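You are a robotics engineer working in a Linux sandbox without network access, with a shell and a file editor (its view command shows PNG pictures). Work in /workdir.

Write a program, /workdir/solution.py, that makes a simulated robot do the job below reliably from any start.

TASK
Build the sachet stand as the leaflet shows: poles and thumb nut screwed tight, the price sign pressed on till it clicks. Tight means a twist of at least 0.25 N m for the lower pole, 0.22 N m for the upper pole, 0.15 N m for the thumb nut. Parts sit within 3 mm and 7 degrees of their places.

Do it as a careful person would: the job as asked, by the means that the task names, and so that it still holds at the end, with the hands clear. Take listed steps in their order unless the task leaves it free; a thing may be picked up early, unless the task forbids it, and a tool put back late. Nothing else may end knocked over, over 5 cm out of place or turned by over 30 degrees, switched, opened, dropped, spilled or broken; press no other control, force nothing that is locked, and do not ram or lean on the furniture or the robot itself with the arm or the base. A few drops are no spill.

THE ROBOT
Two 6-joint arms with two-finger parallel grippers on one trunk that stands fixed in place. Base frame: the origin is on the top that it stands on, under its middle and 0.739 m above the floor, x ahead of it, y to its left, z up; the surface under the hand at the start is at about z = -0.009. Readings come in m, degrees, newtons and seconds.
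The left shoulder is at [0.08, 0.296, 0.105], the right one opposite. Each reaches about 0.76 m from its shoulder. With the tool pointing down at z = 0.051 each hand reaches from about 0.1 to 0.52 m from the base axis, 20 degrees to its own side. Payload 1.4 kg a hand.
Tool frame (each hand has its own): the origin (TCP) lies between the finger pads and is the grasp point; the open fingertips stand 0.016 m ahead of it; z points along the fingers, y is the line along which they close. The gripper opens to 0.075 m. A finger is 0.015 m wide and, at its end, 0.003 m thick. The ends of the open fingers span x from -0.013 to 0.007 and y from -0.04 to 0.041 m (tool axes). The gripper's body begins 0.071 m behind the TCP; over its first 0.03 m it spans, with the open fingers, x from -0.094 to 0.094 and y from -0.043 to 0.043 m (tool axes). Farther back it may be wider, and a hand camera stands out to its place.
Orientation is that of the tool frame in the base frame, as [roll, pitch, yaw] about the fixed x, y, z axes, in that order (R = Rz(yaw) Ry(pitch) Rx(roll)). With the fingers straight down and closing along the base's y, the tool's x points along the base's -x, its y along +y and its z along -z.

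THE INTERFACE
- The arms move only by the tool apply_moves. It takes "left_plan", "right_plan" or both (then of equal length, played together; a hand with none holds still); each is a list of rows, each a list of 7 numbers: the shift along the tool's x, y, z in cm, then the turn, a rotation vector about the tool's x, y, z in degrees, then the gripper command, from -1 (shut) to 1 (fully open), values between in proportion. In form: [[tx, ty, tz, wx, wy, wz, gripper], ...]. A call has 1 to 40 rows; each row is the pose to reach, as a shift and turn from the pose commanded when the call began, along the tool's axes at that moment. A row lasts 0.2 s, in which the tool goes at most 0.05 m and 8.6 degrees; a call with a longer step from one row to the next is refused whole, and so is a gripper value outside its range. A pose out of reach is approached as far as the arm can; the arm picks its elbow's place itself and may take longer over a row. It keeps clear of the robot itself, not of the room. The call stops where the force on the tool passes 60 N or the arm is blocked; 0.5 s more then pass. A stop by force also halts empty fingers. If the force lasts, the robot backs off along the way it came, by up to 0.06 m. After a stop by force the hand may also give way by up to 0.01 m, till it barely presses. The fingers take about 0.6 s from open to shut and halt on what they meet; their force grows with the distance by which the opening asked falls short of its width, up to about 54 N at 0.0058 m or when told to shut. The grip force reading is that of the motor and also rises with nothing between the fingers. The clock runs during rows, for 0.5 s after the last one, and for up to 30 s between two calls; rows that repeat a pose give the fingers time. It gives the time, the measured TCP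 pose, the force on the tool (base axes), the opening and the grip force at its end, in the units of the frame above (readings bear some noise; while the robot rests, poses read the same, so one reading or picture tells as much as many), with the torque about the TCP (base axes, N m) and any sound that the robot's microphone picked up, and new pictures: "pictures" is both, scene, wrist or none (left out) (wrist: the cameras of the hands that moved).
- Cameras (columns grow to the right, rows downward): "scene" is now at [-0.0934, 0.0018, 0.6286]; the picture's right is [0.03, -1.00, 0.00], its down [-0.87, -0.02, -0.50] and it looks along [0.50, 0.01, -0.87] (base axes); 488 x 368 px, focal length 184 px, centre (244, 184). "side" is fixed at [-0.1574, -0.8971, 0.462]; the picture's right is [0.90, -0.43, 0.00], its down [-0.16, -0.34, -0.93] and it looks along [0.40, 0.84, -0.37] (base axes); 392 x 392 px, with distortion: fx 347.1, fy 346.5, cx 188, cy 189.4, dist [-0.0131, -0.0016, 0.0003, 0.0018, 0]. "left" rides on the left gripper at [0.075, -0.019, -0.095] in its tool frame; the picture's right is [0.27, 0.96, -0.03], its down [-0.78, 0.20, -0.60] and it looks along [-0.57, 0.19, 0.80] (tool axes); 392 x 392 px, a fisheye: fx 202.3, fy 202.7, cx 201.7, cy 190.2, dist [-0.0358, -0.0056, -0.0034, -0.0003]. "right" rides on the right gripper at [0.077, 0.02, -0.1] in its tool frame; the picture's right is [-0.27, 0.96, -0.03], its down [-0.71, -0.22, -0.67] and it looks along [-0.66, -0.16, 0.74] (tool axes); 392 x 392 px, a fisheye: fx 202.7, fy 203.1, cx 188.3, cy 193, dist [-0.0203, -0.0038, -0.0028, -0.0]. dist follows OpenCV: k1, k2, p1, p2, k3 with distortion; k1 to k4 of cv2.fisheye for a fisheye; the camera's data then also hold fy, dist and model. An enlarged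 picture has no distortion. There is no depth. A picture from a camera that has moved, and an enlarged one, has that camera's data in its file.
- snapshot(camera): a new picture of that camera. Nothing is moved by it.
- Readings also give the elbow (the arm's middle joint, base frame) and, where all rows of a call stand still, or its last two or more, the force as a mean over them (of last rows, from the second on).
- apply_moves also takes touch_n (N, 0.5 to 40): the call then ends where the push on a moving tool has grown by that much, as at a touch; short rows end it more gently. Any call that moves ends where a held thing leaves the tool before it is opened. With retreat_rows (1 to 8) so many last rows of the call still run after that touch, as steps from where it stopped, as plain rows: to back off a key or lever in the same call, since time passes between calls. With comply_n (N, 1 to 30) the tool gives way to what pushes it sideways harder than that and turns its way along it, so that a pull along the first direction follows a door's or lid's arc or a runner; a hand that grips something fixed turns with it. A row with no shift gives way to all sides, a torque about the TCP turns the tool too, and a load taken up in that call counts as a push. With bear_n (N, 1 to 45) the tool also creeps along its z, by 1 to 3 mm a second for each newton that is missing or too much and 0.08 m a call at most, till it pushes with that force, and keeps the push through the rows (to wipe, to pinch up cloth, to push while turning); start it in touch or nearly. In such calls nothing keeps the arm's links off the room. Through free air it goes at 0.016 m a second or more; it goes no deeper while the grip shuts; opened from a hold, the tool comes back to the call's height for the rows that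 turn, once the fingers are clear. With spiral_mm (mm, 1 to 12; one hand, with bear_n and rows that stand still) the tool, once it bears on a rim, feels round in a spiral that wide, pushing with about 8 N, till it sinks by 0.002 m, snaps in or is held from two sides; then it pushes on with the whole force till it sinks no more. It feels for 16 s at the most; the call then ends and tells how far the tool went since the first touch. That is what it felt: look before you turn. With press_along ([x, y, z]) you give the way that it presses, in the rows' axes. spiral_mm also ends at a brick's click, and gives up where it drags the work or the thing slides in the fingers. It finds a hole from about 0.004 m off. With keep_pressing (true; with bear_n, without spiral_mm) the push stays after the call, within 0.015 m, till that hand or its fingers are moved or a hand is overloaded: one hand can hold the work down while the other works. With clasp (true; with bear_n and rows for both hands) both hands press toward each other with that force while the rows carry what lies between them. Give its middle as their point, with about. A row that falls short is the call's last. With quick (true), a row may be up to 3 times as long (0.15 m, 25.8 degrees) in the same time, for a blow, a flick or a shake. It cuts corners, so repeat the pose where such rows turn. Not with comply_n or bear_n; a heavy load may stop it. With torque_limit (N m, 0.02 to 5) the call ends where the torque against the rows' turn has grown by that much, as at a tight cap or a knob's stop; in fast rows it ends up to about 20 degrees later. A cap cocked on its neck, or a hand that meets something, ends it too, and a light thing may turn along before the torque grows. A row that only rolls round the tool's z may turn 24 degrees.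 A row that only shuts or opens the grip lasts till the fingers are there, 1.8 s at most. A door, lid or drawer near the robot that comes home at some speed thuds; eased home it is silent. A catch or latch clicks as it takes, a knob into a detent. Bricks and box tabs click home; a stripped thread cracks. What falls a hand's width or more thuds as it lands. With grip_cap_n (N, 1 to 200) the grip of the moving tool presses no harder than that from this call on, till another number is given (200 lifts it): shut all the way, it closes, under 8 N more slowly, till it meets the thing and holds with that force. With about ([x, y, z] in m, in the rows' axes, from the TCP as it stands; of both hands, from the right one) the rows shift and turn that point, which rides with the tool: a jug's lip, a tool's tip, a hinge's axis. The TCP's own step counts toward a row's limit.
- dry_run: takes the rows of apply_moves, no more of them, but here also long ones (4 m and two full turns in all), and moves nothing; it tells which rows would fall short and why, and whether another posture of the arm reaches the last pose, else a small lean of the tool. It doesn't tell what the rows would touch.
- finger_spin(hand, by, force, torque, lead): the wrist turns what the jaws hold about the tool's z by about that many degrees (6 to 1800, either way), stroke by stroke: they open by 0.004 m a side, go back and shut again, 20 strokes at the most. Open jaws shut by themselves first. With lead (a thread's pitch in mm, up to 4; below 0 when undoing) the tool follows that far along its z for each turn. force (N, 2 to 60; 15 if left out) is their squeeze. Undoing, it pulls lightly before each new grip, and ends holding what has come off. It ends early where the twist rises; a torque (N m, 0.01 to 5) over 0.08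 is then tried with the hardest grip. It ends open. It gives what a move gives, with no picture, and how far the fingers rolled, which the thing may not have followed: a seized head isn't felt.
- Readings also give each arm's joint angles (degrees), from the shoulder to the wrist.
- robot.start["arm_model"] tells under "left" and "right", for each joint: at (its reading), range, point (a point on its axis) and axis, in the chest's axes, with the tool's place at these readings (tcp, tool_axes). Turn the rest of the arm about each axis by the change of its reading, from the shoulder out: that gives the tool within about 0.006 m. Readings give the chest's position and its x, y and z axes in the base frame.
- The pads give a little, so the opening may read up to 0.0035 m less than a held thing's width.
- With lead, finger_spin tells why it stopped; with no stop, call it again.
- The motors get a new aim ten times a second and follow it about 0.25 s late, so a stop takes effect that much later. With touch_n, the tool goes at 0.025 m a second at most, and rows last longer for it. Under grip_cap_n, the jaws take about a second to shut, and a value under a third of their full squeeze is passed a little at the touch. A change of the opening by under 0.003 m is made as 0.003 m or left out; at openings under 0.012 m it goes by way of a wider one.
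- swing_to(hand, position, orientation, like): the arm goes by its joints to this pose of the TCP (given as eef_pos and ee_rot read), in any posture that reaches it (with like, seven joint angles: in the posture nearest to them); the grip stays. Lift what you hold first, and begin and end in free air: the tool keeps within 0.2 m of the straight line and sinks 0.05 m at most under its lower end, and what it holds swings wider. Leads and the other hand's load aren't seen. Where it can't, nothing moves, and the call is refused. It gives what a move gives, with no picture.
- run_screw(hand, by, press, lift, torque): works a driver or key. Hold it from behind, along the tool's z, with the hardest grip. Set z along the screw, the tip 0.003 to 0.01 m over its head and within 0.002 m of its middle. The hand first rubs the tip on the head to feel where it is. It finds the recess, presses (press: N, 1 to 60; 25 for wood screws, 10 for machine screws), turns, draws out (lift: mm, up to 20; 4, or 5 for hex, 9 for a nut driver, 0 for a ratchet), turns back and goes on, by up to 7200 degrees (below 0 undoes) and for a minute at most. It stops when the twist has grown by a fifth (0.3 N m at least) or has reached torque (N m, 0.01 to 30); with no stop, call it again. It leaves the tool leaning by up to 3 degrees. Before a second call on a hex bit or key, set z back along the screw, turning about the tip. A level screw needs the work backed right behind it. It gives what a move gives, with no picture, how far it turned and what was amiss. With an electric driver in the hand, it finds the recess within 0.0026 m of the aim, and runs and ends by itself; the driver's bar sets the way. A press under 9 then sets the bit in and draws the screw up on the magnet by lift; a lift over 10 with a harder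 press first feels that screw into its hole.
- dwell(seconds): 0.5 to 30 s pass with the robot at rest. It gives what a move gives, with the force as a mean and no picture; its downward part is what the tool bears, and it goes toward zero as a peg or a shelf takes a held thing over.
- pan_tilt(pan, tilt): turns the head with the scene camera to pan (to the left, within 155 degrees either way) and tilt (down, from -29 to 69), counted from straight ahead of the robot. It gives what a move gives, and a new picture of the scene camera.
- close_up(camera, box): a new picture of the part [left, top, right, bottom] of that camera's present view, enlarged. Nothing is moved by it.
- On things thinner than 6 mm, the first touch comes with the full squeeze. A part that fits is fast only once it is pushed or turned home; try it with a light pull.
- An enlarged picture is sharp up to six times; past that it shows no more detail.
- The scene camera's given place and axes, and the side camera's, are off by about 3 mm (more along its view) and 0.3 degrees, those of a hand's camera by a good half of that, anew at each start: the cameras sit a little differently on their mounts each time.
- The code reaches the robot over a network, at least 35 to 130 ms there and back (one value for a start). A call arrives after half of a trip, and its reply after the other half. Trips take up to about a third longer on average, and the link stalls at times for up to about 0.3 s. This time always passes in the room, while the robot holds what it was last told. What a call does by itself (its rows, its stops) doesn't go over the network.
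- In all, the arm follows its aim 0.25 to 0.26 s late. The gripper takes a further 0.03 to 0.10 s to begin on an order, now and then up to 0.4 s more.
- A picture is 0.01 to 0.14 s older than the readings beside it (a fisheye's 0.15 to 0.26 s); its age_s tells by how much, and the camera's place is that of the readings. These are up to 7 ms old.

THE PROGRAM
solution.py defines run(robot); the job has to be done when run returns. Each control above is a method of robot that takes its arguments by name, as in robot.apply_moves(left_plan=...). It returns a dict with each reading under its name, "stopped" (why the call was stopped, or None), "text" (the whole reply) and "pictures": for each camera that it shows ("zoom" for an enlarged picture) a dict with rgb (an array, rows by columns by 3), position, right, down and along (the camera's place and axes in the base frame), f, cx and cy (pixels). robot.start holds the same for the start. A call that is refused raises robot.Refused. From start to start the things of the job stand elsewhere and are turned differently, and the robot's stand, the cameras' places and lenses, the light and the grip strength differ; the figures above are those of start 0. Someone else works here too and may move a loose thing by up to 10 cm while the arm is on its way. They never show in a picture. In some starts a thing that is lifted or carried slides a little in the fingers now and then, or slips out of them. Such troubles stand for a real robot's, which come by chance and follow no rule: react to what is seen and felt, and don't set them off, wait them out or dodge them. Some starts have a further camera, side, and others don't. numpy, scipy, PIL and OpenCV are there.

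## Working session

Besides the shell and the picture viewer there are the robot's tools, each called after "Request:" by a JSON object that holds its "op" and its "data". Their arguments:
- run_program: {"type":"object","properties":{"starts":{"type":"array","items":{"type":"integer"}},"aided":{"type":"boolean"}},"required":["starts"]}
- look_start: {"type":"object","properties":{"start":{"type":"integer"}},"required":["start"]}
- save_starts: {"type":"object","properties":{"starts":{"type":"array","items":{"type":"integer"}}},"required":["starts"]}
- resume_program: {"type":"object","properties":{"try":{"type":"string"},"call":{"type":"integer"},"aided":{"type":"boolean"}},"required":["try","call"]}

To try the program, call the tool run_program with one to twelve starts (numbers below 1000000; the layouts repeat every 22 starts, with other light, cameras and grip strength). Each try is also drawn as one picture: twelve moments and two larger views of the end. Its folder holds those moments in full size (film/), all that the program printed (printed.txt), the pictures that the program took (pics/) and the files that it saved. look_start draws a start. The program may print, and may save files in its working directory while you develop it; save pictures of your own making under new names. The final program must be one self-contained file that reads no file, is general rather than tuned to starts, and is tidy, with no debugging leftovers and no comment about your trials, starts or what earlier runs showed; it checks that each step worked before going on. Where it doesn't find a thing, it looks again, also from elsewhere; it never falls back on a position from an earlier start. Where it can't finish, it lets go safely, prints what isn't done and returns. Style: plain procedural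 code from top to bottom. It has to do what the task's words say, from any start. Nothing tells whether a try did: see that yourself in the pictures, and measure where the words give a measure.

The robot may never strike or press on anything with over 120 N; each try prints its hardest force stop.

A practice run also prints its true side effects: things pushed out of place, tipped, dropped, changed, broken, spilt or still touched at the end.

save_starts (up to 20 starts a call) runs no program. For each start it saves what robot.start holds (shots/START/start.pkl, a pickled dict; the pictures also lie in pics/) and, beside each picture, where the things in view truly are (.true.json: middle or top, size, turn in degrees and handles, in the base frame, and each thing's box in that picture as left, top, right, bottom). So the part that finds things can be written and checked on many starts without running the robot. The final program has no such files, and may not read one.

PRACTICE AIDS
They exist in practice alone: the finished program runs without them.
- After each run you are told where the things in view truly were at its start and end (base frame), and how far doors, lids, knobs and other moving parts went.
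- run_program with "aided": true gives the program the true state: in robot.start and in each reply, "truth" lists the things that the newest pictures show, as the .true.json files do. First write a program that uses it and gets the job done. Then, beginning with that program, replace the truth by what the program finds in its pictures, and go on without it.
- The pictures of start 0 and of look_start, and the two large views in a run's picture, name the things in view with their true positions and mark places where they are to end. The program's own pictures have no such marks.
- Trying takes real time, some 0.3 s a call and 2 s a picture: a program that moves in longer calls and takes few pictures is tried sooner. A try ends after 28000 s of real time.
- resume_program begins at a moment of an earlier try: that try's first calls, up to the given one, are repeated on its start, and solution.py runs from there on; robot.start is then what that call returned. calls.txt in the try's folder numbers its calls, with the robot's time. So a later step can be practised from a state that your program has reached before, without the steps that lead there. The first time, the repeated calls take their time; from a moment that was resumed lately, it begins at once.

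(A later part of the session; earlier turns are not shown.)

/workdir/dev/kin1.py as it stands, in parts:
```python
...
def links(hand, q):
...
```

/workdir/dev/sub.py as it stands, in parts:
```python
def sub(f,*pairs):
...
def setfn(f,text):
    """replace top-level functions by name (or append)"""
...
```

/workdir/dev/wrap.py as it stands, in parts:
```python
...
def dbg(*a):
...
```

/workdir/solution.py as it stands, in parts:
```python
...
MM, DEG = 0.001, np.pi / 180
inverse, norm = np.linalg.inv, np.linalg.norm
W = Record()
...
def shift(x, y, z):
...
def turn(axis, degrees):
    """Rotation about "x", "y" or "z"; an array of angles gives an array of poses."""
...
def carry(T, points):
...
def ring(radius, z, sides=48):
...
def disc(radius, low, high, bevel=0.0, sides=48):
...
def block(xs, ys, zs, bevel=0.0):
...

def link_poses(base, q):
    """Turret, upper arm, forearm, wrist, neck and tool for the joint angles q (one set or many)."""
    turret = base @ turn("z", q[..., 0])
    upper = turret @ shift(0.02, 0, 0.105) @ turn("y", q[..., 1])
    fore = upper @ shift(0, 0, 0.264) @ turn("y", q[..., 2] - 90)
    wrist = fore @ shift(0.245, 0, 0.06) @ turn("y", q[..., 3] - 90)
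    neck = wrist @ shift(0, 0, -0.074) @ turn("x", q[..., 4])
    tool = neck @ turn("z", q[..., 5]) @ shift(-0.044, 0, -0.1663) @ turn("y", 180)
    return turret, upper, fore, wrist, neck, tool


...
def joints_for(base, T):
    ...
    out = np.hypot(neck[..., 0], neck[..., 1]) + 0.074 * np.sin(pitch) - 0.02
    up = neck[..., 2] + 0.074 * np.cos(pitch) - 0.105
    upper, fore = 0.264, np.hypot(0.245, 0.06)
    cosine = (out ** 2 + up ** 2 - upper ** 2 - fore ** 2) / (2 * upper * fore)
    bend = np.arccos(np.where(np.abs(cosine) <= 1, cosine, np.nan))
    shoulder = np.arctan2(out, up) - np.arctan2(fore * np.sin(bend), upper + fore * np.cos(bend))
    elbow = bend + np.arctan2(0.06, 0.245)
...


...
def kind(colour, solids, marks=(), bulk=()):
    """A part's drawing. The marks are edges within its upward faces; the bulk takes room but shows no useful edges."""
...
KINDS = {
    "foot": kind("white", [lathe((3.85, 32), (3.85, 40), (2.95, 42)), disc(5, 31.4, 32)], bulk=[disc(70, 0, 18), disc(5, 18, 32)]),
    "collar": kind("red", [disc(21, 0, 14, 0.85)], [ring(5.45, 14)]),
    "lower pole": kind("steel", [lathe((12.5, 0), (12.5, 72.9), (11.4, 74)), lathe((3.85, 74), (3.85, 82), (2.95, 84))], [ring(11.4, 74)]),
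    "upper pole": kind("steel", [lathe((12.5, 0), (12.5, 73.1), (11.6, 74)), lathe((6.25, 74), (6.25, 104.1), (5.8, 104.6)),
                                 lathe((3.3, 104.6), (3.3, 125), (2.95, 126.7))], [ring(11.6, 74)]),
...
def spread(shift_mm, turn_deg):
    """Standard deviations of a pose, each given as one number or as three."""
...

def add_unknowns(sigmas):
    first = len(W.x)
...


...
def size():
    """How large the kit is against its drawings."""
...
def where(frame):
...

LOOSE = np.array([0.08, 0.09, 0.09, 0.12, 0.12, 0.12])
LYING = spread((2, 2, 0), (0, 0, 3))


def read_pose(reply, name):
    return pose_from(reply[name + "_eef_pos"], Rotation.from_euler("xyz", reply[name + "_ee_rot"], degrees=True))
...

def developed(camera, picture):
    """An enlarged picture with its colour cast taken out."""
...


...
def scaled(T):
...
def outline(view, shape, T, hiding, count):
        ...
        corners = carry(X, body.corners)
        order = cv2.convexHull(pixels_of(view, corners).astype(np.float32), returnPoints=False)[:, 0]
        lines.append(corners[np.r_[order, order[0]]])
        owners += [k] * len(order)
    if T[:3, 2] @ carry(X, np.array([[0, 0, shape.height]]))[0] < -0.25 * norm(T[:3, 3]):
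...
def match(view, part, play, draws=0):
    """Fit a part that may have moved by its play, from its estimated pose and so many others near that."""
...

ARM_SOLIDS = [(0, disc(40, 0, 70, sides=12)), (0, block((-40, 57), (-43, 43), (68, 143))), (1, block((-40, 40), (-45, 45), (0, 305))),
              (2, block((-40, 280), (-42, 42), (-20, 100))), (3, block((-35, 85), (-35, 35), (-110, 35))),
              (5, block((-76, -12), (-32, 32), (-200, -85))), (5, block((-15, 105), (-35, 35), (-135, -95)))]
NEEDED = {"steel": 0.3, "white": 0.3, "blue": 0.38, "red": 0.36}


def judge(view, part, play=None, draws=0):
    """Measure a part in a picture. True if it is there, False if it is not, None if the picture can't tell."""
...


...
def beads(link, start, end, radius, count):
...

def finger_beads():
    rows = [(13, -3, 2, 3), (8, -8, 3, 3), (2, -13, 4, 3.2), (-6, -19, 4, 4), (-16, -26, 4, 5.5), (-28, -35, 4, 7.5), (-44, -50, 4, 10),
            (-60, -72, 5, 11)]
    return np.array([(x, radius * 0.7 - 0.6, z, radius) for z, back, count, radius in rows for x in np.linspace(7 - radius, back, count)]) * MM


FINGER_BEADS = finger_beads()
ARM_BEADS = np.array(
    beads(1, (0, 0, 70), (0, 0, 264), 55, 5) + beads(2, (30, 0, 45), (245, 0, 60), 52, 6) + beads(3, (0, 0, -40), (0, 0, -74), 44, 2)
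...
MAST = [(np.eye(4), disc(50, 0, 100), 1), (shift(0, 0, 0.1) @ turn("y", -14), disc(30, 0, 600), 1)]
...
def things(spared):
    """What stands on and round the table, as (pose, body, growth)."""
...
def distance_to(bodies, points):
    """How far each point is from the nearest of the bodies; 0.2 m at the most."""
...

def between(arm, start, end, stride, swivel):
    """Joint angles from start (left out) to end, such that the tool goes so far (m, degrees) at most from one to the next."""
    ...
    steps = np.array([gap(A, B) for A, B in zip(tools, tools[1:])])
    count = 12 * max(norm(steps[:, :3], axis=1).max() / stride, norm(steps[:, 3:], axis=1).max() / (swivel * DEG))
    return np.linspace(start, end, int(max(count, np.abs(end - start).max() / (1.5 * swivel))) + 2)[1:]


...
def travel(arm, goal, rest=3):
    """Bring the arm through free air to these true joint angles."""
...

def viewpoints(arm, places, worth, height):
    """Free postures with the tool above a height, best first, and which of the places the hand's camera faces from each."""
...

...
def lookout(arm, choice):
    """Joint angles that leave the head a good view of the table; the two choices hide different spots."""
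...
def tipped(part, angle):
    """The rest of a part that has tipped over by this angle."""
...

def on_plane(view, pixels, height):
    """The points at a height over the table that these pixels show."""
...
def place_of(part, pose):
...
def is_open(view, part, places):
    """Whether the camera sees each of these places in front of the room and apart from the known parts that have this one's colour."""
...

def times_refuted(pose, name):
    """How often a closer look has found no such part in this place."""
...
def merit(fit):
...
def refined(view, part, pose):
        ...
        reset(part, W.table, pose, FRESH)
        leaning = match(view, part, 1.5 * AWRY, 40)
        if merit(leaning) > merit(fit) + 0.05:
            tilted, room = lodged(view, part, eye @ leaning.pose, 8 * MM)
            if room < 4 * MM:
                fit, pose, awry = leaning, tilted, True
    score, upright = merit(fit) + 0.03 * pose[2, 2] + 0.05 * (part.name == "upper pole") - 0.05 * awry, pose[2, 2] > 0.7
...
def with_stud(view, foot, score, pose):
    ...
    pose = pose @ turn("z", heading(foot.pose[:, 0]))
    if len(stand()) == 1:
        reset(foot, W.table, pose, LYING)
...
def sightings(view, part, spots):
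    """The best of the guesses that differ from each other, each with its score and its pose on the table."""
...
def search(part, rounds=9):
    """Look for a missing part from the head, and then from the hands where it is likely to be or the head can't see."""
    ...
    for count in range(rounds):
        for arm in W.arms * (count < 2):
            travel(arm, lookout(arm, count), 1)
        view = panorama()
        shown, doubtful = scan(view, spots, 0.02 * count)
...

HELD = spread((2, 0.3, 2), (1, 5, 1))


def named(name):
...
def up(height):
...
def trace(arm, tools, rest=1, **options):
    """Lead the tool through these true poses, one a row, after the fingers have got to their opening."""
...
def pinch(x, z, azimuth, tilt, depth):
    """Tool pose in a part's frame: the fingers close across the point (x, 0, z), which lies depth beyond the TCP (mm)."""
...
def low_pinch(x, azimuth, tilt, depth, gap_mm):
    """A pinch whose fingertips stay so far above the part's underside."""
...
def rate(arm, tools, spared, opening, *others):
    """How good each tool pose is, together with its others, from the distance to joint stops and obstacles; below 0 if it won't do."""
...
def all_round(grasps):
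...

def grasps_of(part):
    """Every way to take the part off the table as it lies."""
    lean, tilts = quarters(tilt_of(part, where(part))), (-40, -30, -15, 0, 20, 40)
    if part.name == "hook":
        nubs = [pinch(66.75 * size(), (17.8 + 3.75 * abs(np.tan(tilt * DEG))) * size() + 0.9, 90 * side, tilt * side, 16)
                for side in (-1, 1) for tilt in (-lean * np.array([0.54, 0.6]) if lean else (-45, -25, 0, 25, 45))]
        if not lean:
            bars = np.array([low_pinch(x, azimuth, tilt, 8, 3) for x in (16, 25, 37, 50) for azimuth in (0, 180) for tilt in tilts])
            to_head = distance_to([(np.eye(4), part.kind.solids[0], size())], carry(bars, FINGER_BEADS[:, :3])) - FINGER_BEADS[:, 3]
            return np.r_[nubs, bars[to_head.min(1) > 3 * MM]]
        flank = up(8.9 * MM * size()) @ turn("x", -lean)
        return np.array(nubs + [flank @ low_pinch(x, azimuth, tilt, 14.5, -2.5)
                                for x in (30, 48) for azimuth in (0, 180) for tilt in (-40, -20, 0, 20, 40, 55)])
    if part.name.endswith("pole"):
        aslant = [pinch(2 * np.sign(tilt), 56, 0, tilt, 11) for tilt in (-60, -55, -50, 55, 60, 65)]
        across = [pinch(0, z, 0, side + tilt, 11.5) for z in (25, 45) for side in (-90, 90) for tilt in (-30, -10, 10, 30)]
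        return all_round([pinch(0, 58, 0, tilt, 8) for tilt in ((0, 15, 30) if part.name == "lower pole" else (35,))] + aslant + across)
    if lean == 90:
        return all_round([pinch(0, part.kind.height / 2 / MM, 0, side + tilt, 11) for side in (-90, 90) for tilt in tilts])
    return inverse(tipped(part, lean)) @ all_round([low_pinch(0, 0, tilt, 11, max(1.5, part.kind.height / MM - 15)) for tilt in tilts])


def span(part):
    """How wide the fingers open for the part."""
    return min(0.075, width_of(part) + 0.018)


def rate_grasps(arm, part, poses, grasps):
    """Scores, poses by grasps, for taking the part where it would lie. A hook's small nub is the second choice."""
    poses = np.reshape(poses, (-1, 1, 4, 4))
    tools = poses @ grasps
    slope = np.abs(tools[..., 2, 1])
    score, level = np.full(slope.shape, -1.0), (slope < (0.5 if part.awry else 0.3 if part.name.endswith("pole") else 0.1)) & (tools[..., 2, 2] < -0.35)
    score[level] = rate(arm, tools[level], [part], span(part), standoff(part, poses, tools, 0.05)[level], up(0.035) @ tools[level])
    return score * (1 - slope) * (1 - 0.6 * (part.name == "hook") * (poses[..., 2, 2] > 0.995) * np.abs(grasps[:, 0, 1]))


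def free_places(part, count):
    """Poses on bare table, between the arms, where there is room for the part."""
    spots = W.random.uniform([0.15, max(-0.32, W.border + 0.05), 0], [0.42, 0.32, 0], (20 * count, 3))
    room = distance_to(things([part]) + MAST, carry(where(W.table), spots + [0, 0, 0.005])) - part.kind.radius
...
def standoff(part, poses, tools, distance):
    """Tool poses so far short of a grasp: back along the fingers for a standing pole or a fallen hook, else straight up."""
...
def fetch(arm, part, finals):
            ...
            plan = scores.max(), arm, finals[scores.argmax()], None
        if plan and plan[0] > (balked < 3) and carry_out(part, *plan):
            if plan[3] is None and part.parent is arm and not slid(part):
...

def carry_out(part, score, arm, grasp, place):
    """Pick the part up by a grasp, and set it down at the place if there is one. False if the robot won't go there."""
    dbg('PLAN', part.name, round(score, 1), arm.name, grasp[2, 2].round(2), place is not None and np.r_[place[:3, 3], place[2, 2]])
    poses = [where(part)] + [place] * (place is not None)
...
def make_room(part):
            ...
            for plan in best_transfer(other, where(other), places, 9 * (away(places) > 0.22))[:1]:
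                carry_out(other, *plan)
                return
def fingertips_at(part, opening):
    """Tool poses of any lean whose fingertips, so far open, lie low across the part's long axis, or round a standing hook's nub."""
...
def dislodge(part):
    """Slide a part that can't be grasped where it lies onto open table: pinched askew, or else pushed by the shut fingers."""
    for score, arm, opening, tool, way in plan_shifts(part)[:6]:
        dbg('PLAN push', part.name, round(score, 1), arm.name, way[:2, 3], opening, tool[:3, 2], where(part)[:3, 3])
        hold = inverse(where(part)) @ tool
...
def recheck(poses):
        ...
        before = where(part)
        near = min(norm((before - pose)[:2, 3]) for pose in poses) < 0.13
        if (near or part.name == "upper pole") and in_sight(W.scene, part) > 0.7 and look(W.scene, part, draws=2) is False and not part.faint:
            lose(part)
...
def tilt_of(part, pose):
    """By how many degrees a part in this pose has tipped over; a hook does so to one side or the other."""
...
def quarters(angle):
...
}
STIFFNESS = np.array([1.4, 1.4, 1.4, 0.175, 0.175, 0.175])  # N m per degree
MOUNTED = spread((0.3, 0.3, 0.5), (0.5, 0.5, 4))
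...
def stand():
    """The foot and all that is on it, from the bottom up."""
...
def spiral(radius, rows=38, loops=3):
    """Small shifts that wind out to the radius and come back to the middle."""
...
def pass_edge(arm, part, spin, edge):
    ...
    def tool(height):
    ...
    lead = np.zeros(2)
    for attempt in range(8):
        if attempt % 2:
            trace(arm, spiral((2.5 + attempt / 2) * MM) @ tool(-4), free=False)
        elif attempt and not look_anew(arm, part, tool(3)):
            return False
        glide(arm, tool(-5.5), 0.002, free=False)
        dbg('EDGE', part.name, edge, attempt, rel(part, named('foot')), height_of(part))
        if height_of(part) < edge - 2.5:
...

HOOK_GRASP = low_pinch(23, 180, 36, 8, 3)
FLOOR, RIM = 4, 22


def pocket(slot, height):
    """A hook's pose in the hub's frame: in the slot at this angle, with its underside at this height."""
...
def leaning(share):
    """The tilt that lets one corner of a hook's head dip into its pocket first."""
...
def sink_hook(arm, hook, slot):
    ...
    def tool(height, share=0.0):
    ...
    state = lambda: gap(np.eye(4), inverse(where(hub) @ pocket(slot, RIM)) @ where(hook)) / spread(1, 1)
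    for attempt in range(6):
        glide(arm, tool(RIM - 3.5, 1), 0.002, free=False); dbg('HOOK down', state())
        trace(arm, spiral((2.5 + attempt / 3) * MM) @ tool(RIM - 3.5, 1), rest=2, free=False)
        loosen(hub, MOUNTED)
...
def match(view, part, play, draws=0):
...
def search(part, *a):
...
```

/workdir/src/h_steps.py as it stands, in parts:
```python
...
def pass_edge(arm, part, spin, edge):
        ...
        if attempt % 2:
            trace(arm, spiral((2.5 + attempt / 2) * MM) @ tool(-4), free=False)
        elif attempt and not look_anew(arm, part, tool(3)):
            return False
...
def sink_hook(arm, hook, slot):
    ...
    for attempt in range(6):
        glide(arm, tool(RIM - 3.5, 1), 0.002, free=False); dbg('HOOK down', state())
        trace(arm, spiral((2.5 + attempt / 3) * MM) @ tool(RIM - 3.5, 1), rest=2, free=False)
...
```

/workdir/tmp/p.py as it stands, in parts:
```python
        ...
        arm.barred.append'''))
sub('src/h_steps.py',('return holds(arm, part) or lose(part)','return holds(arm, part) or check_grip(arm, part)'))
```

```bash
cd /workdir && cat dev/sub.py && cat > dev/lint.py <<'E'
import ast,sys,builtins,symtable
src=open(sys.argv[1]).read(); tree=ast.parse(src)
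order={}
for i,n in enumerate(tree.body):
    if isinstance(n,ast.FunctionDef): order[n.name]=i
    elif isinstance(n,(ast.Import,ast.ImportFrom)):
        for a in n.names: order[(a.asname or a.name)]=i
    else:
        for m in ast.walk(n):
            if isinstance(m,ast.Assign):
                for t in m.targets:
                    for k in ast.walk(t):
                        if isinstance(k,ast.Name): order[k.id]=i
def globs(t):
    g={s.get_name() for s in t.get_symbols() if s.is_global() and s.is_referenced()}
    for c in t.get_children(): g|=globs(c)
    return g
def frees(t):
    g={s.get_name() for s in t.get_symbols() if s.is_free()}
    for c in t.get_children(): g|=frees(c)
    return g
used=set()
for i,n in enumerate(tree.body):
    top=symtable.symtable(ast.unparse(n),'x','exec')
    g=globs(top)|{s.get_name() for s in top.get_symbols() if s.is_referenced()}
    name=getattr(n,'name',None)
    used|=g-{name}
    for x in sorted(g):
        if x not in order and not hasattr(builtins,x): print('UNDEFINED',name,x)
    fw=[x for x in sorted(g) if order.get(x,-1)>i]
    if fw: print('forward',name,fw)
    if name:
        t=top.get_children()[-1]
        fr=set().union(*[frees(c) for c in t.get_children()])
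        for s in t.get_symbols():
            if s.is_local() and not s.is_referenced() and s.get_name() not in fr and s.get_name()!='_': print('unused local',name,s.get_name())
            if s.is_local() and s.get_name() in order: print('shadows',name,s.get_name())
print('unused',[x for x in order if x not in used])
L=[len(l) for l in src.split('\n')]
print('lines',len(L),{k:sum(x>k for x in L) for k in (120,130,140,150)})
E
cat > build.sh <<'E'
#!/bin/bash
# usage: build.sh [experiment file]
cd /workdir
if [ -z "$1" ]; then cat src/?_*.py | grep -v -E '^\s*(dbg\(|state = lambda)' > solution.py; else cat src/?_*.py dev/wrap.py "$@" > solution.py; fi
python -m py_compile solution.py && wc -l solution.py
E
python3 - <<'E'
import sys; sys.path.insert(0,'dev')
from sub import *
sub('src/h_steps.py',("free=False); dbg('HOOK down', state())","free=False)\n        dbg('HOOK down', state())"))
E
./build.sh && python3 dev/lint.py solution.py
```

```text
def sub(f,*pairs):
    s=open(f).read()
    for a,b in pairs:
        assert a in s,(f,a); s=s.replace(a,b)
    open(f,'w').write(s)
def setfn(f,text):
    """replace top-level functions by name (or append)"""
    import re
    s=open(f).read()
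    for blk in re.split(r'\n\n\n(?=def )',text.strip('\n')):
        name=re.match(r'def (\w+)',blk).group(1)
        m=re.search(r'^def %s\(.*?(?=\n\n\n\S|\Z)'%name,s,re.S|re.M)
        s=(s[:m.start()]+blk+s[m.end():]) if m else s.rstrip('\n')+'\n\n\n'+blk
    open(f,'w').write(s.rstrip('\n')+'\n')
def movefn(f,name,before):
    import re
    s=open(f).read()
    m=re.search(r'^def %s\(.*?(?=\n\n\n\S|\n*\Z)'%name,s,re.S|re.M); blk=m.group(0)
    s=s[:m.start()-3]+s[m.end():]
    i=s.index('def %s('%before); s=s[:i]+blk+'\n\n\n'+s[i:]
    open(f,'w').write(s.rstrip('\n')+'\n')
2206 solution.py
unused local lathe sides
unused local block inward
unused local joint_axes links
shadows joints_for up
unused local hand_solids opening
unused local hand_solids side
unused local hand_solids sign
forward note_joints ['LOOSE']
forward blockers ['ARM_SOLIDS', 'true_joints']
unused local blockers spared
shadows outline order
unused local match window
unused local beads link
unused local beads radius
UNDEFINED None bead
UNDEFINED None x
UNDEFINED None body
UNDEFINED None radius
UNDEFINED None side
UNDEFINED None x
UNDEFINED None y
UNDEFINED None z
UNDEFINED None y
unused local things spared
forward obstacles ['other_arm', 'parking', 'true_joints']
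unused local obstacles links
unused local own_room arm
unused local clearance loaded
forward send ['relax']
shadows between swivel
forward follow ['friction']
forward route ['detours']
forward travel ['relax']
unused local parking arm
unused local straight_edge along
unused local is_open part
forward runs_on ['up']
unused local runs_on view
unused local runs_on pose
shadows refined leaning
forward with_stud ['stand']
unused local scan colours
forward confirm_pole ['up']
forward examine ['refute']
forward grasps_of ['quarters', 'tilt_of']
unused local grasps_of flank
forward span ['width_of']
forward rate_grasps ['standoff']
forward plan_transfer ['quarters', 'tilt_of']
unused local plan_transfer mover
unused local plan_transfer grasp
forward check_grip ['by_stud', 'holds', 'lose', 'slid']
forward let_go ['width_of']
forward pick ['refute', 'standoff', 'width_of']
forward set_down ['lose', 'quarters', 'standoff', 'tilt_of']
forward fetch ['carry_out', 'dislodge', 'make_room', 'put_away']
forward carry_out ['recheck']
unused local carry_out score
forward make_room ['loose_parts', 'quarters', 'tilt_of']
forward fingertips_at ['tilt_of']
unused local dislodge score
UNDEFINED None tilt
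unused local sight_stand tops
shadows pass_edge attempt
forward thread_on ['look_on_stud', 'withdraw']
forward slip_on ['slot_place', 'swivel']
forward hook_tool ['leaning']
unused local free_slots taken
shadows sink_hook attempt
UNDEFINED None count
unused ['run']
lines 2207 {120: 111, 130: 40, 140: 14, 150: 3}
```

```bash
cd /workdir && cat >> dev/sub.py <<'E'
def takefn(f,name):
    import re
    s=open(f).read()
    m=re.search(r'^def %s\(.*?(?=\n\n\n\S|\n*\Z)'%name,s,re.S|re.M); blk=m.group(0)
    s=s[:m.start()]+s[m.end():].lstrip('\n')
    open(f,'w').write(s.rstrip('\n')+'\n'); return blk
def putfn(f,blk,before):
    s=open(f).read(); i=s.index('\ndef %s('%before)+1
    open(f,'w').write(s[:i]+blk+'\n\n\n'+s[i:])
E
python3 - <<'E'
import sys; sys.path.insert(0,'dev')
from sub import *
B,C,D,F,G,H,S=['src/'+n+'.py' for n in 'b_geometry c_estimate d_vision f_motion g_find g_handling h_steps'.split()]
def mv(a,names,b,before):
    for n in names.split(): putfn(b,takefn(a,n),before)
mv(H,'up',B,'turn')
mv(F,'other_arm',C,'size'); mv(H,'named',C,'size'); mv(F,'true_joints read_joints',C,'locate')
sub(C,("""LOOSE = np.array([0.08, 0.09, 0.09, 0.12, 0.12, 0.12])
LYING = spread((2, 2, 0), (0, 0, 3))


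""",""),("def add_unknowns","""LOOSE = np.array([0.08, 0.09, 0.09, 0.12, 0.12, 0.12])
LYING = spread((2, 2, 0), (0, 0, 3))


def add_unknowns"""))
s=open(D).read(); i=s.index('ARM_SOLIDS = '); j=s.index('NEEDED = '); k=s.index('def judge')
arm,need=s[i:j],s[j:k]; s=s[:i]+s[k:]; s=s.replace('def developed',need+'def developed'); open(D,'w').write(s)
sub(B,("118]])\n\n\ndef link_poses","118]])\n"+arm+"\n\ndef link_poses"))
mv(F,'parking lookout',F,'things'); mv(F,'relax',F,'send'); mv(F,'friction',F,'follow'); mv(F,'detours',F,'route'); mv(F,'park allowed',F,'viewpoints')
mv(H,'tilt_of quarters',G,'on_plane'); mv(H,'lose refute',G,'times_refuted')
sub(G,("    if len(stand()) == 1:","    if not any(part.parent is foot for part in W.parts):"),
 ("leaning = match(view, part, 1.5","aslant = match(view, part, 1.5"),("merit(leaning)","merit(aslant)"),("eye @ leaning.pose","eye @ aslant.pose"),("= leaning, tilted","= aslant, tilted"))
mv(H,'width_of',H,'span'); mv(H,'standoff',H,'rate_grasps'); mv(H,'by_stud holds slid',H,'check_grip')
mv(H,'put_away loose_parts recheck carry_out make_room fingertips_at plan_shifts dislodge',H,'fetch')
sub(H,("carry_out(part, *plan)","carry_out(part, *plan[1:])"),("carry_out(other, *plan)","carry_out(other, *plan[1:])"),("def carry_out(part, score, arm","def carry_out(part, arm"),
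 ("part.name, round(score, 1), arm.name, grasp","part.name, arm.name, grasp"),("for score, arm, opening, tool, way in plan_shifts","for _, arm, opening, tool, way in plan_shifts"),("part.name, round(score, 1), arm.name, way","part.name, arm.name, way"))
mv(S,'withdraw look_on_stud',S,'thread_on'); mv(S,'swivel pocket leaning hook_tool slot_place',S,'slip_on')
sub(S,("""HOOK_GRASP = low_pinch(23, 180, 36, 8, 3)
FLOOR, RIM = 4, 22


""",""),("STIFFNESS = ","HOOK_GRASP = low_pinch(23, 180, 36, 8, 3)\nFLOOR, RIM = 4, 22  # of the hub's pockets\nSTIFFNESS = "),
 ("for attempt in range(8):\n        if attempt % 2:","for count in range(8):\n        if count % 2:"),("2.5 + attempt / 2","2.5 + count / 2"),("elif attempt and","elif count and"),("edge, attempt, rel","edge, count, rel"),
 ("for attempt in range(6)","for count in range(6)"),("2.5 + attempt / 3","2.5 + count / 3"))
sub(B,("    up = neck","    rise = neck"),("out ** 2 + up ** 2","out ** 2 + rise ** 2"),("arctan2(out, up)","arctan2(out, rise)"))
sub(D,("order = cv2.convexHull","hull = cv2.convexHull"),("np.r_[order, order[0]]","np.r_[hull, hull[0]]"),("len(order)","len(hull)"))
sub(F,("end, stride, swivel)","end, stride, angle)"),("(swivel * DEG)","(angle * DEG)"),("(1.5 * swivel)","(1.5 * angle)"))
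E
./build.sh && python3 dev/lint.py solution.py | grep -v -E "unused local|UNDEFINED None"; awk 'length>130{print FILENAME":"FNR": "$0}' src/?_*.py | grep -v "dbg(" | sed 's/^src\/\(.\)_\(.\)[a-z]*.py/\1\2/'
```

```text
2204 solution.py
unused ['run']
lines 2205 {120: 111, 130: 40, 140: 14, 150: 3}
bg:86: ARM_SOLIDS = [(0, disc(40, 0, 70, sides=12)), (0, block((-40, 57), (-43, 43), (68, 143))), (1, block((-40, 40), (-45, 45), (0, 305))),
bg:149: T_SLOT = np.array([(28.7, -4.05), (23.8, -4.05), (23.8, -6.85), (15.3, -6.85), (15.3, 6.85), (23.8, 6.85), (23.8, 4.05), (28.7, 4.05)])
bg:154:     "foot": kind("white", [lathe((3.85, 32), (3.85, 40), (2.95, 42)), disc(5, 31.4, 32)], bulk=[disc(70, 0, 18), disc(5, 18, 32)]),
bg:156:     "lower pole": kind("steel", [lathe((12.5, 0), (12.5, 72.9), (11.4, 74)), lathe((3.85, 74), (3.85, 82), (2.95, 84))], [ring(11.4, 74)]),
ce:169:                      sense=np.zeros(6), drag=np.zeros((2, 6)), grip=1.0, gripped=1.0, barred=[], opening=robot.start[name + "_grip_width"],
fm:10:     rows = [(13, -3, 2, 3), (8, -8, 3, 3), (2, -13, 4, 3.2), (-6, -19, 4, 4), (-16, -26, 4, 5.5), (-28, -35, 4, 7.5), (-44, -50, 4, 10),
fm:12:     return np.array([(x, radius * 0.7 - 0.6, z, radius) for z, back, count, radius in rows for x in np.linspace(7 - radius, back, count)]) * MM
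fm:17:     beads(1, (0, 0, 70), (0, 0, 264), 55, 5) + beads(2, (30, 0, 45), (245, 0, 60), 52, 6) + beads(3, (0, 0, -40), (0, 0, -74), 44, 2)
fm:24: # The robot keeps these beads of the left arm (the right one's are mirrored) out of its trunk and of the arm's own first two links.
fm:26:     [(2, 120, 0, 60, 30), (2, 173, 0, 57, 28), (2, 234, 0, 20, 37), (2, 283, 0, 30, 44), (3, -12, 0, -78, 30), (3, 77, 0, -25, 35),
fm:69:             x, y, z = (value - float(half * growth) for value, half in zip((np.sqrt(x * x + y * y), 0, z) if body.turned else (x, y, z), body.half))
fm:77:     groups = [(k, OWN_BEADS[OWN_BEADS[:, 0] == k, 1:] * [1, arm.side, 1, 1] * MM) for k in (2, 3, 5)] + [(5, group + [0, 0, 0, 0.012]) for group in load]
fm:93:     groups = [(k, ARM_BEADS[ARM_BEADS[:, 0] == k, 1:] * MM) for k in (1, 2, 3, 5)] + [(5, np.vstack([finger, finger * [1, -1, 1, 1], *load]))]
gf:16:     boxes = [np.array([x, y, x + 0.25, y + 0.25]) * [width, height, width, height] for x in (0.02, 0.257, 0.494, 0.73) for y in (0.29, 0.53)]
gf:34:     """The pose and score (-1 to 1) of the best long edge, within bounds and beyond the points before it, at which it gets brighter."""
gf:147:     """Whether the camera sees each of these places in front of the room and apart from the known parts that have this one's colour."""
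gf:152:     return np.r_[distance_to(taken, points), distance_to([(T, body, 1) for T, body in W.scenery], points[8:]) + 3 * MM].min(0) > 5 * MM
gf:178:     """The pose moved along the line of sight till the part rests on the table or on a known part, and its distance from such parts."""
gf:245:     for score, pose in itertools.compress(ranked, ranked and is_open(view, part, np.array([place_of(part, pose) for _, pose in ranked]))):
gf:270:     """Look for all missing parts at those of the spots that the picture shows. Returns which it shows, and the doubtful sightings."""
gf:289:     """A picture from a hand, placed so that it shows as many of the interesting spots as can be and looks square across the axis."""
gf:350:     return spots[(reach < 0.64) & (spots[:, 1] > -0.62) & (distance_to([(T, body, 1) for T, body in W.scenery] + MAST, spots + [0, 0, 0.01]) > 0)]
gh:54:     """How good each tool pose is, together with its others, from the distance to joint stops and obstacles; below 0 if it won't do."""
gh:80:             bars = np.array([low_pinch(x, azimuth, tilt, 8, 3) for x in (16, 25, 37, 50) for azimuth in (0, 180) for tilt in tilts])
gh:81:             to_head = distance_to([(np.eye(4), part.kind.solids[0], size())], carry(bars, FINGER_BEADS[:, :3])) - FINGER_BEADS[:, 3]
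gh:89:         return all_round([pinch(0, 58, 0, tilt, 8) for tilt in ((0, 15, 30) if part.name == "lower pole" else (35,))] + aslant + across)
gh:92:     return inverse(tipped(part, lean)) @ all_round([low_pinch(0, 0, tilt, 11, max(1.5, part.kind.height / MM - 15)) for tilt in tilts])
gh:97:     return (np.abs(part.grasp[:3, 1]) @ [6.5 * MM, 7.5 * MM, 17.8 * MM] if part.name == "hook" else 2 * part.kind.solids[0].half[0]) * size()
gh:108:     return np.where(level if part.name.endswith("pole") else ~level & (part.name == "hook"), tools @ up(-1.4 * distance), up(distance) @ tools)
gh:116:     score, level = np.full(slope.shape, -1.0), (slope < (0.5 if part.awry else 0.3 if part.name.endswith("pole") else 0.1)) & (tools[..., 2, 2] < -0.35)
gh:117:     score[level] = rate(arm, tools[level], [part], span(part), standoff(part, poses, tools, 0.05)[level], up(0.035) @ tools[level])
gh:273:         if (near or part.name == "upper pole") and in_sight(W.scene, part) > 0.7 and look(W.scene, part, draws=2) is False and not part.faint:
gh:304:     """Tool poses of any lean whose fingertips, so far open, lie low across the part's long axis, or round a standing hook's nub."""
gh:322:         room = distance_to(things([part]) + MAST, np.r_[corners, (corners + corners.mean(0)) / 2] + np.linspace(0, way * length, 13)[:, None]).min(1)
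gh:324:             worth = max(rate_grasps(arm, part, shift(*way * (length - 0.01)) @ where(part), grasps_of(part)).max() for arm in W.arms)
gh:329:                 scores = np.minimum(rate(arm, starts, [], opening, starts @ up(-0.04)), rate(arm, tools, [part], opening, shift(*way * length) @ starts))
hs:75:     """Bring the held part to just over the pose that goal() gives, correcting by sight. From too near, the collar hides the stud."""
hs:276:     """With the hardest grip, press down and turn on toward this twist, in small steps of so many rows. Returns the twist that was held."""
hs:289:     """Turn the part stroke by stroke with a light grip till it resists, then tighten it, in several grips if anything gives. True if it is tight."""
hs:418:             trace(arm, spiral(1.5 * MM, 24, 2) @ np.array([tool(RIM - 6 + 2 * share, share) for share in np.linspace(1, 0, 24)]), free=False)
```

```bash
cd /workdir && python3 - <<'E'
import sys; sys.path.insert(0,'dev')
from sub import *
B,C,D,F,G,H,S=['src/'+n+'.py' for n in 'b_geometry c_estimate d_vision f_motion g_find g_handling h_steps'.split()]
sub(B,("""(68, 143))), (1, block((-40, 40), (-45, 45), (0, 305))),
              (2, block((-40, 280), (-42, 42), (-20, 100))), (3, block((-35, 85), (-35, 35), (-110, 35))),
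""","""(68, 143))),
              (1, block((-40, 40), (-45, 45), (0, 305))), (2, block((-40, 280), (-42, 42), (-20, 100))),
              (3, block((-35, 85), (-35, 35), (-110, 35))),
"""),
("(-6.85), (15.3, 6.85)".replace("(-6.85)","-6.85)"),"-6.85),\n                   (15.3, 6.85)"),
("disc(5, 31.4, 32)], bulk=","disc(5, 31.4, 32)],\n                 bulk="),
("(2.95, 84))], [ring(11.4, 74)]","(2.95, 84))],\n                       [ring(11.4, 74)]"))
sub(C,("barred=[], opening=","barred=[],\n                     opening="))
setfn(F,'''
def finger_beads():
    """Spheres (x, y, z, radius) that cover one finger, row by row from its tip."""
    rows = [(13, -3, 2, 3), (8, -8, 3, 3), (2, -13, 4, 3.2), (-6, -19, 4, 4),
            (-16, -26, 4, 5.5), (-28, -35, 4, 7.5), (-44, -50, 4, 10), (-60, -72, 5, 11)]
    return np.array([(x, radius * 0.7 - 0.6, z, radius) for z, back, count, radius in rows
                     for x in np.linspace(7 - radius, back, count)]) * MM
''')
sub(F,("""52, 6) + beads(3, (0, 0, -40), (0, 0, -74), 44, 2)
    + beads(3, (35, 0, -70), (60, 0, -70), 40, 2) + beads(5, (-44, 0, -170), (-44, 0, -105), 35, 4)
    + beads(5, (0, 0, -125), (60, 0, -118), 16, 4) + beads(5, (88""","""52, 6)
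    + beads(3, (0, 0, -40), (0, 0, -74), 44, 2) + beads(3, (35, 0, -70), (60, 0, -70), 40, 2)
    + beads(5, (-44, 0, -170), (-44, 0, -105), 35, 4) + beads(5, (0, 0, -125), (60, 0, -118), 16, 4)
    + beads(5, (88"""),
("# The robot keeps these beads of the left arm (the right one's are mirrored) out of its trunk and of the arm's own first two links.",
 "# The robot keeps these beads of the left arm (mirrored for the right one) out of its trunk and the arm's first two links."),
("""(2, 283, 0, 30, 44), (3, -12, 0, -78, 30), (3, 77, 0, -25, 35),
     (5, 83""","""(2, 283, 0, 30, 44),
     (3, -12, 0, -78, 30), (3, 77, 0, -25, 35), (5, 83"""),
("""            x, y, z = (value - float(half * growth) for value, half in zip((np.sqrt(x * x + y * y), 0, z) if body.turned else (x, y, z), body.half))
""","""            if body.turned:
                x, y = np.sqrt(x * x + y * y), 0
            x, y, z = (value - float(half * growth) for value, half in zip((x, y, z), body.half))
"""),
(" for k in (2, 3, 5)] + [(5, group + [0, 0, 0, 0.012]) for group in load]"," for k in (2, 3, 5)]\n    groups += [(5, group + [0, 0, 0, 0.012]) for group in load]"),
(" for k in (1, 2, 3, 5)] + [(5, np.vstack([finger, finger * [1, -1, 1, 1], *load]))]"," for k in (1, 2, 3, 5)]\n    groups.append((5, np.vstack([finger, finger * [1, -1, 1, 1], *load])))"))
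sub(G,("[width, height, width, height] for x in","[width, height, width, height]\n             for x in"),
("The pose and score (-1 to 1) of the best long edge, within bounds and beyond the points before it, at which it gets brighter.","Pose and score (-1 to 1) of the best long dark-to-bright edge within bounds and beyond the points before it."),
("Whether the camera sees each of these places in front of the room and apart from the known parts that have this one's colour.","Whether the camera sees each place in front of the room and apart from the known parts of this one's colour."),
("""    return np.r_[distance_to(taken, points), distance_to([(T, body, 1) for T, body in W.scenery], points[8:]) + 3 * MM].min(0) > 5 * MM
""","""    to_room = distance_to([(T, body, 1) for T, body in W.scenery], points[8:])
    return (distance_to(taken, points).min(0) > 5 * MM) & (to_room.min(0) > 2 * MM)
"""),
("The pose moved along the line of sight till the part rests on the table or on a known part, and its distance from such parts.","The pose, moved along the line of sight till it rests on the table or a known part, and its distance from those."),
("""    for score, pose in itertools.compress(ranked, ranked and is_open(view, part, np.array([place_of(part, pose) for _, pose in ranked]))):
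""","""    places = np.array([place_of(part, pose) for _, pose in ranked])
    for score, pose in itertools.compress(ranked, is_open(view, part, places) if ranked else ()):
"""),
("Look for all missing parts at those of the spots that the picture shows. Returns which it shows, and the doubtful sightings.","Look for all missing parts at the spots. Returns which of them the picture shows, and the doubtful sightings."),
("A picture from a hand, placed so that it shows as many of the interesting spots as can be and looks square across the axis.","A picture from a hand, placed to show as many interesting spots as can be and to look square across the axis."),
("""    return spots[(reach < 0.64) & (spots[:, 1] > -0.62) & (distance_to([(T, body, 1) for T, body in W.scenery] + MAST, spots + [0, 0, 0.01]) > 0)]
""","""    room = distance_to([(T, body, 1) for T, body in W.scenery] + MAST, spots + [0, 0, 0.01])
    return spots[(reach < 0.64) & (spots[:, 1] > -0.62) & (room > 0)]
"""),
("""        for arm in W.arms * (count < 2):
            travel(arm, lookout(arm, count), 1)
""","""        if count < 2:
            for arm in W.arms:
                travel(arm, lookout(arm, count), 1)
"""))
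sub(H,("How good each tool pose is, together with its others, from the distance to joint stops and obstacles; below 0 if it won't do.","Scores for tool poses, each with its others, by their distance to joint stops and obstacles; below 0 won't do."),
("""    return (np.abs(part.grasp[:3, 1]) @ [6.5 * MM, 7.5 * MM, 17.8 * MM] if part.name == "hook" else 2 * part.kind.solids[0].half[0]) * size()
""","""    if part.name == "hook":
        return np.abs(part.grasp[:3, 1]) @ [6.5, 7.5, 17.8] * MM * size()
    return 2 * part.kind.solids[0].half[0] * size()
"""),
("""    return np.where(level if part.name.endswith("pole") else ~level & (part.name == "hook"), tools @ up(-1.4 * distance), up(distance) @ tools)
""","""    backward = level if part.name.endswith("pole") else ~level & (part.name == "hook")
    return np.where(backward, tools @ up(-1.4 * distance), up(distance) @ tools)
"""),
("""        near = min(norm((before - pose)[:2, 3]) for pose in poses) < 0.13
        if (near or part.name == "upper pole") and in_sight""","""        near = part.name == "upper pole" or min(norm((before - pose)[:2, 3]) for pose in poses) < 0.13
        if near and in_sight"""),
("Tool poses of any lean whose fingertips, so far open, lie low across the part's long axis, or round a standing hook's nub.","Tool poses of any lean whose fingertips, so far open, lie low across the part's long axis or round a hook's nub."))
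setfn(H,'''
def grasps_of(part):
    """Every way to take the part off the table as it lies."""
    lean = quarters(tilt_of(part, where(part)))
    if part.name == "hook":
        return hook_grasps(lean)
    if part.name.endswith("pole"):
        above = [pinch(0, 58, 0, tilt, 8) for tilt in ((0, 15, 30) if part.name == "lower pole" else (35,))]
        aslant = [pinch(2 * np.sign(tilt), 56, 0, tilt, 11) for tilt in (-60, -55, -50, 55, 60, 65)]
        across = [pinch(0, z, 0, side + tilt, 11.5) for z in (25, 45) for side in (-90, 90) for tilt in (-30, -10, 10, 30)]
        return all_round(above + aslant + across)
    height = part.kind.height / MM
    if lean == 90:
        return all_round([pinch(0, height / 2, 0, side + tilt, 11) for side in (-90, 90) for tilt in TILTS])
    return inverse(tipped(part, lean)) @ all_round([low_pinch(0, 0, tilt, 11, max(1.5, height - 15)) for tilt in TILTS])


def rate_grasps(arm, part, poses, grasps):
    """Scores, poses by grasps, for taking the part where it would lie. A hook's small nub is the second choice."""
    poses = np.reshape(poses, (-1, 1, 4, 4))
    tools = poses @ grasps
    slope, steepest = np.abs(tools[..., 2, 1]), 0.5 if part.awry else 0.3 if part.name.endswith("pole") else 0.1
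    score, level = np.full(slope.shape, -1.0), (slope < steepest) & (tools[..., 2, 2] < -0.35)
    before, after = standoff(part, poses, tools, 0.05), up(0.035) @ tools
    score[level] = rate(arm, tools[level], [part], span(part), before[level], after[level])
    by_nub = (part.name == "hook") * (poses[..., 2, 2] > 0.995) * np.abs(grasps[:, 0, 1])
    return score * (1 - slope) * (1 - 0.6 * by_nub)


def plan_shifts(part):
    """Ways to tow or push a low part to where it can be grasped, as (score, arm, opening, tool, shift), best first."""
    plans = []
    for way, length, worth in open_ways(part):
        for arm, opening in itertools.product(W.arms, (span(part), 0)):
            tools, move = fingertips_at(part, opening), shift(*way * length)
            back = W.random.uniform(0.008, part.kind.radius + 0.02, len(tools)) * (opening == 0)
            starts = tools - back[:, None, None] * (shift(*way) - np.eye(4))
            scores = np.minimum(rate(arm, starts, [], opening, starts @ up(-0.04)), rate(arm, tools, [part], opening, move @ starts))
            score = min(scores.max(), worth) * (1.3 - 5 * length)
            if score > 1:
                plans.append((2 * score if opening else score, arm, opening, starts[(scores - 20 * back).argmax()], move))
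    return sorted(plans, key=lambda plan: -plan[0])
''')
putfn(H,'''def hook_grasps(lean):
    """Pinches of the nub and of the bar of a hook that stands, or has tipped over by this angle."""
    tilts = -lean * np.array([0.54, 0.6]) if lean else (-45, -25, 0, 25, 45)
    nubs = [pinch(66.75 * size(), (17.8 + 3.75 * abs(np.tan(tilt * DEG))) * size() + 0.9, 90 * side, tilt * side, 16)
            for side in (-1, 1) for tilt in tilts]
    if lean:
        flank = up(8.9 * MM * size()) @ turn("x", -lean)
        return np.array(nubs + [flank @ low_pinch(x, azimuth, tilt, 14.5, -2.5)
                                for x in (30, 48) for azimuth in (0, 180) for tilt in (-40, -20, 0, 20, 40, 55)])
    bars = np.array([low_pinch(x, azimuth, tilt, 8, 3) for x in (16, 25, 37, 50) for azimuth in (0, 180) for tilt in TILTS])
    head = [(np.eye(4), KINDS["hook"].solids[0], size())]
    return np.r_[nubs, bars[(distance_to(head, carry(bars, FINGER_BEADS[:, :3])) - FINGER_BEADS[:, 3]).min(1) > 3 * MM]]''','grasps_of')
putfn(H,'''def open_ways(part):
    """Directions and lengths by which a low part can slide unhindered, each with the score for grasping it there."""
    corners = carry(scaled(where(part)), part.kind.corners)
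    if np.ptp(corners[:, 2]) > 0.065:
        return
    points = np.r_[corners, (corners + corners.mean(0)) / 2]
    for way, length in itertools.product(ring(1, 0, 12)[1:], (0.06, 0.12)):
        room = distance_to(things([part]) + MAST, points + np.linspace(0, way * length, 13)[:, None]).min(1)
        if room.min() > min(room[0] - 1 * MM, 4 * MM):
            place = shift(*way * (length - 0.01)) @ where(part)
            worth = max(rate_grasps(arm, part, place, grasps_of(part)).max() for arm in W.arms)
            if worth > 1:
                yield way, length, worth''','plan_shifts')
sub(H,("(1, 5, 1))\n","(1, 5, 1))\nTILTS = (-40, -30, -15, 0, 20, 40)\n"))
sub(S,("Bring the held part to just over the pose that goal() gives, correcting by sight. From too near, the collar hides the stud.","Bring the held part just over the pose that goal() gives, by sight. From too near, the collar hides the stud."),
("With the hardest grip, press down and turn on toward this twist, in small steps of so many rows. Returns the twist that was held.","Grip hard, press down and turn on toward this twist, in small steps of so many rows. Returns the twist held."),
("Turn the part stroke by stroke with a light grip till it resists, then tighten it, in several grips if anything gives. True if it is tight.","Turn the part stroke by stroke till it resists, then tighten it, in several grips if it gives. True if it is tight."),
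("""            trace(arm, spiral(1.5 * MM, 24, 2) @ np.array([tool(RIM - 6 + 2 * share, share) for share in np.linspace(1, 0, 24)]), free=False)
""","""            levelling = np.array([tool(RIM - 6 + 2 * share, share) for share in np.linspace(1, 0, 24)])
            trace(arm, spiral(1.5 * MM, 24, 2) @ levelling, free=False)
"""))
E
./build.sh && python3 dev/lint.py solution.py | grep -v -E "unused local|UNDEFINED None"; cat sim2; sed -n 1,60p dev/sim2.py 2>/dev/null | cut -c1-200 | head -30
```

```text
2249 solution.py
unused ['run']
lines 2250 {120: 75, 130: 1, 140: 0, 150: 0}
#!/bin/bash
cd /workdir; m=$(( ($1+$2)/2 )); (timeout 560 python dev/sim.py $1 $m $3 > tmp/o1 2>&1 & timeout 560 python dev/sim.py $m $2 $3 > tmp/o2 2>&1; wait; for f in tmp/o1 tmp/o2; do grep -E '^[0-9]' $f; grep -vE '^[0-9]|\^' $f | tail -3; done | sed 's/np.float32//g' | cut -c1-300)
```

```bash
cd /workdir && cat > dev/equiv.py <<'E'
import glob,pickle,sys,numpy as np
def load(d,ck):
    g={'dbg':lambda *a:None}; exec(''.join(open(f).read() for f in sorted(glob.glob(d+'/?_*.py'))),g)
    vars(g['W']).update(pickle.load(open(ck,'rb'))[1]); g['W'].random=np.random.default_rng(0); return g
for ck in sys.argv[2:]:
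    res=[]
    for d in sys.argv[1],'src':
        g=load(d,ck); W=g['W']; out=[]
        for p in W.parts[1:]:
            for ang in 0,90:
                if ang: p.pose=p.pose@g['tipped'](p,90)
                G=g['grasps_of'](p); p.grasp=G[0]; out+=[G.ravel(),[g['width_of'](p)]]+[g['rate_grasps'](a,p,g['where'](p),G).ravel() for a in W.arms]
        g=load(d,ck); W=g['W']
        out.append([x[0] for x in g['plan_shifts'](W.parts[5])])
        sp=g['table_spots'](); out+=[sp.ravel(), g['is_open'](g['Record'](camera=W.scene),W.parts[5],sp+[0,0,.01])]
        res.append(np.concatenate(out))
    print(len(res[0]),len(res[1]),np.abs(res[0]-res[1]).max())
E
timeout 500 python3 dev/equiv.py tmp/src_033 runs/033_start112/ck_0110.pkl && ./build.sh dev/e4.py
```

```text
91894 91894 0.0
2366 solution.py
```

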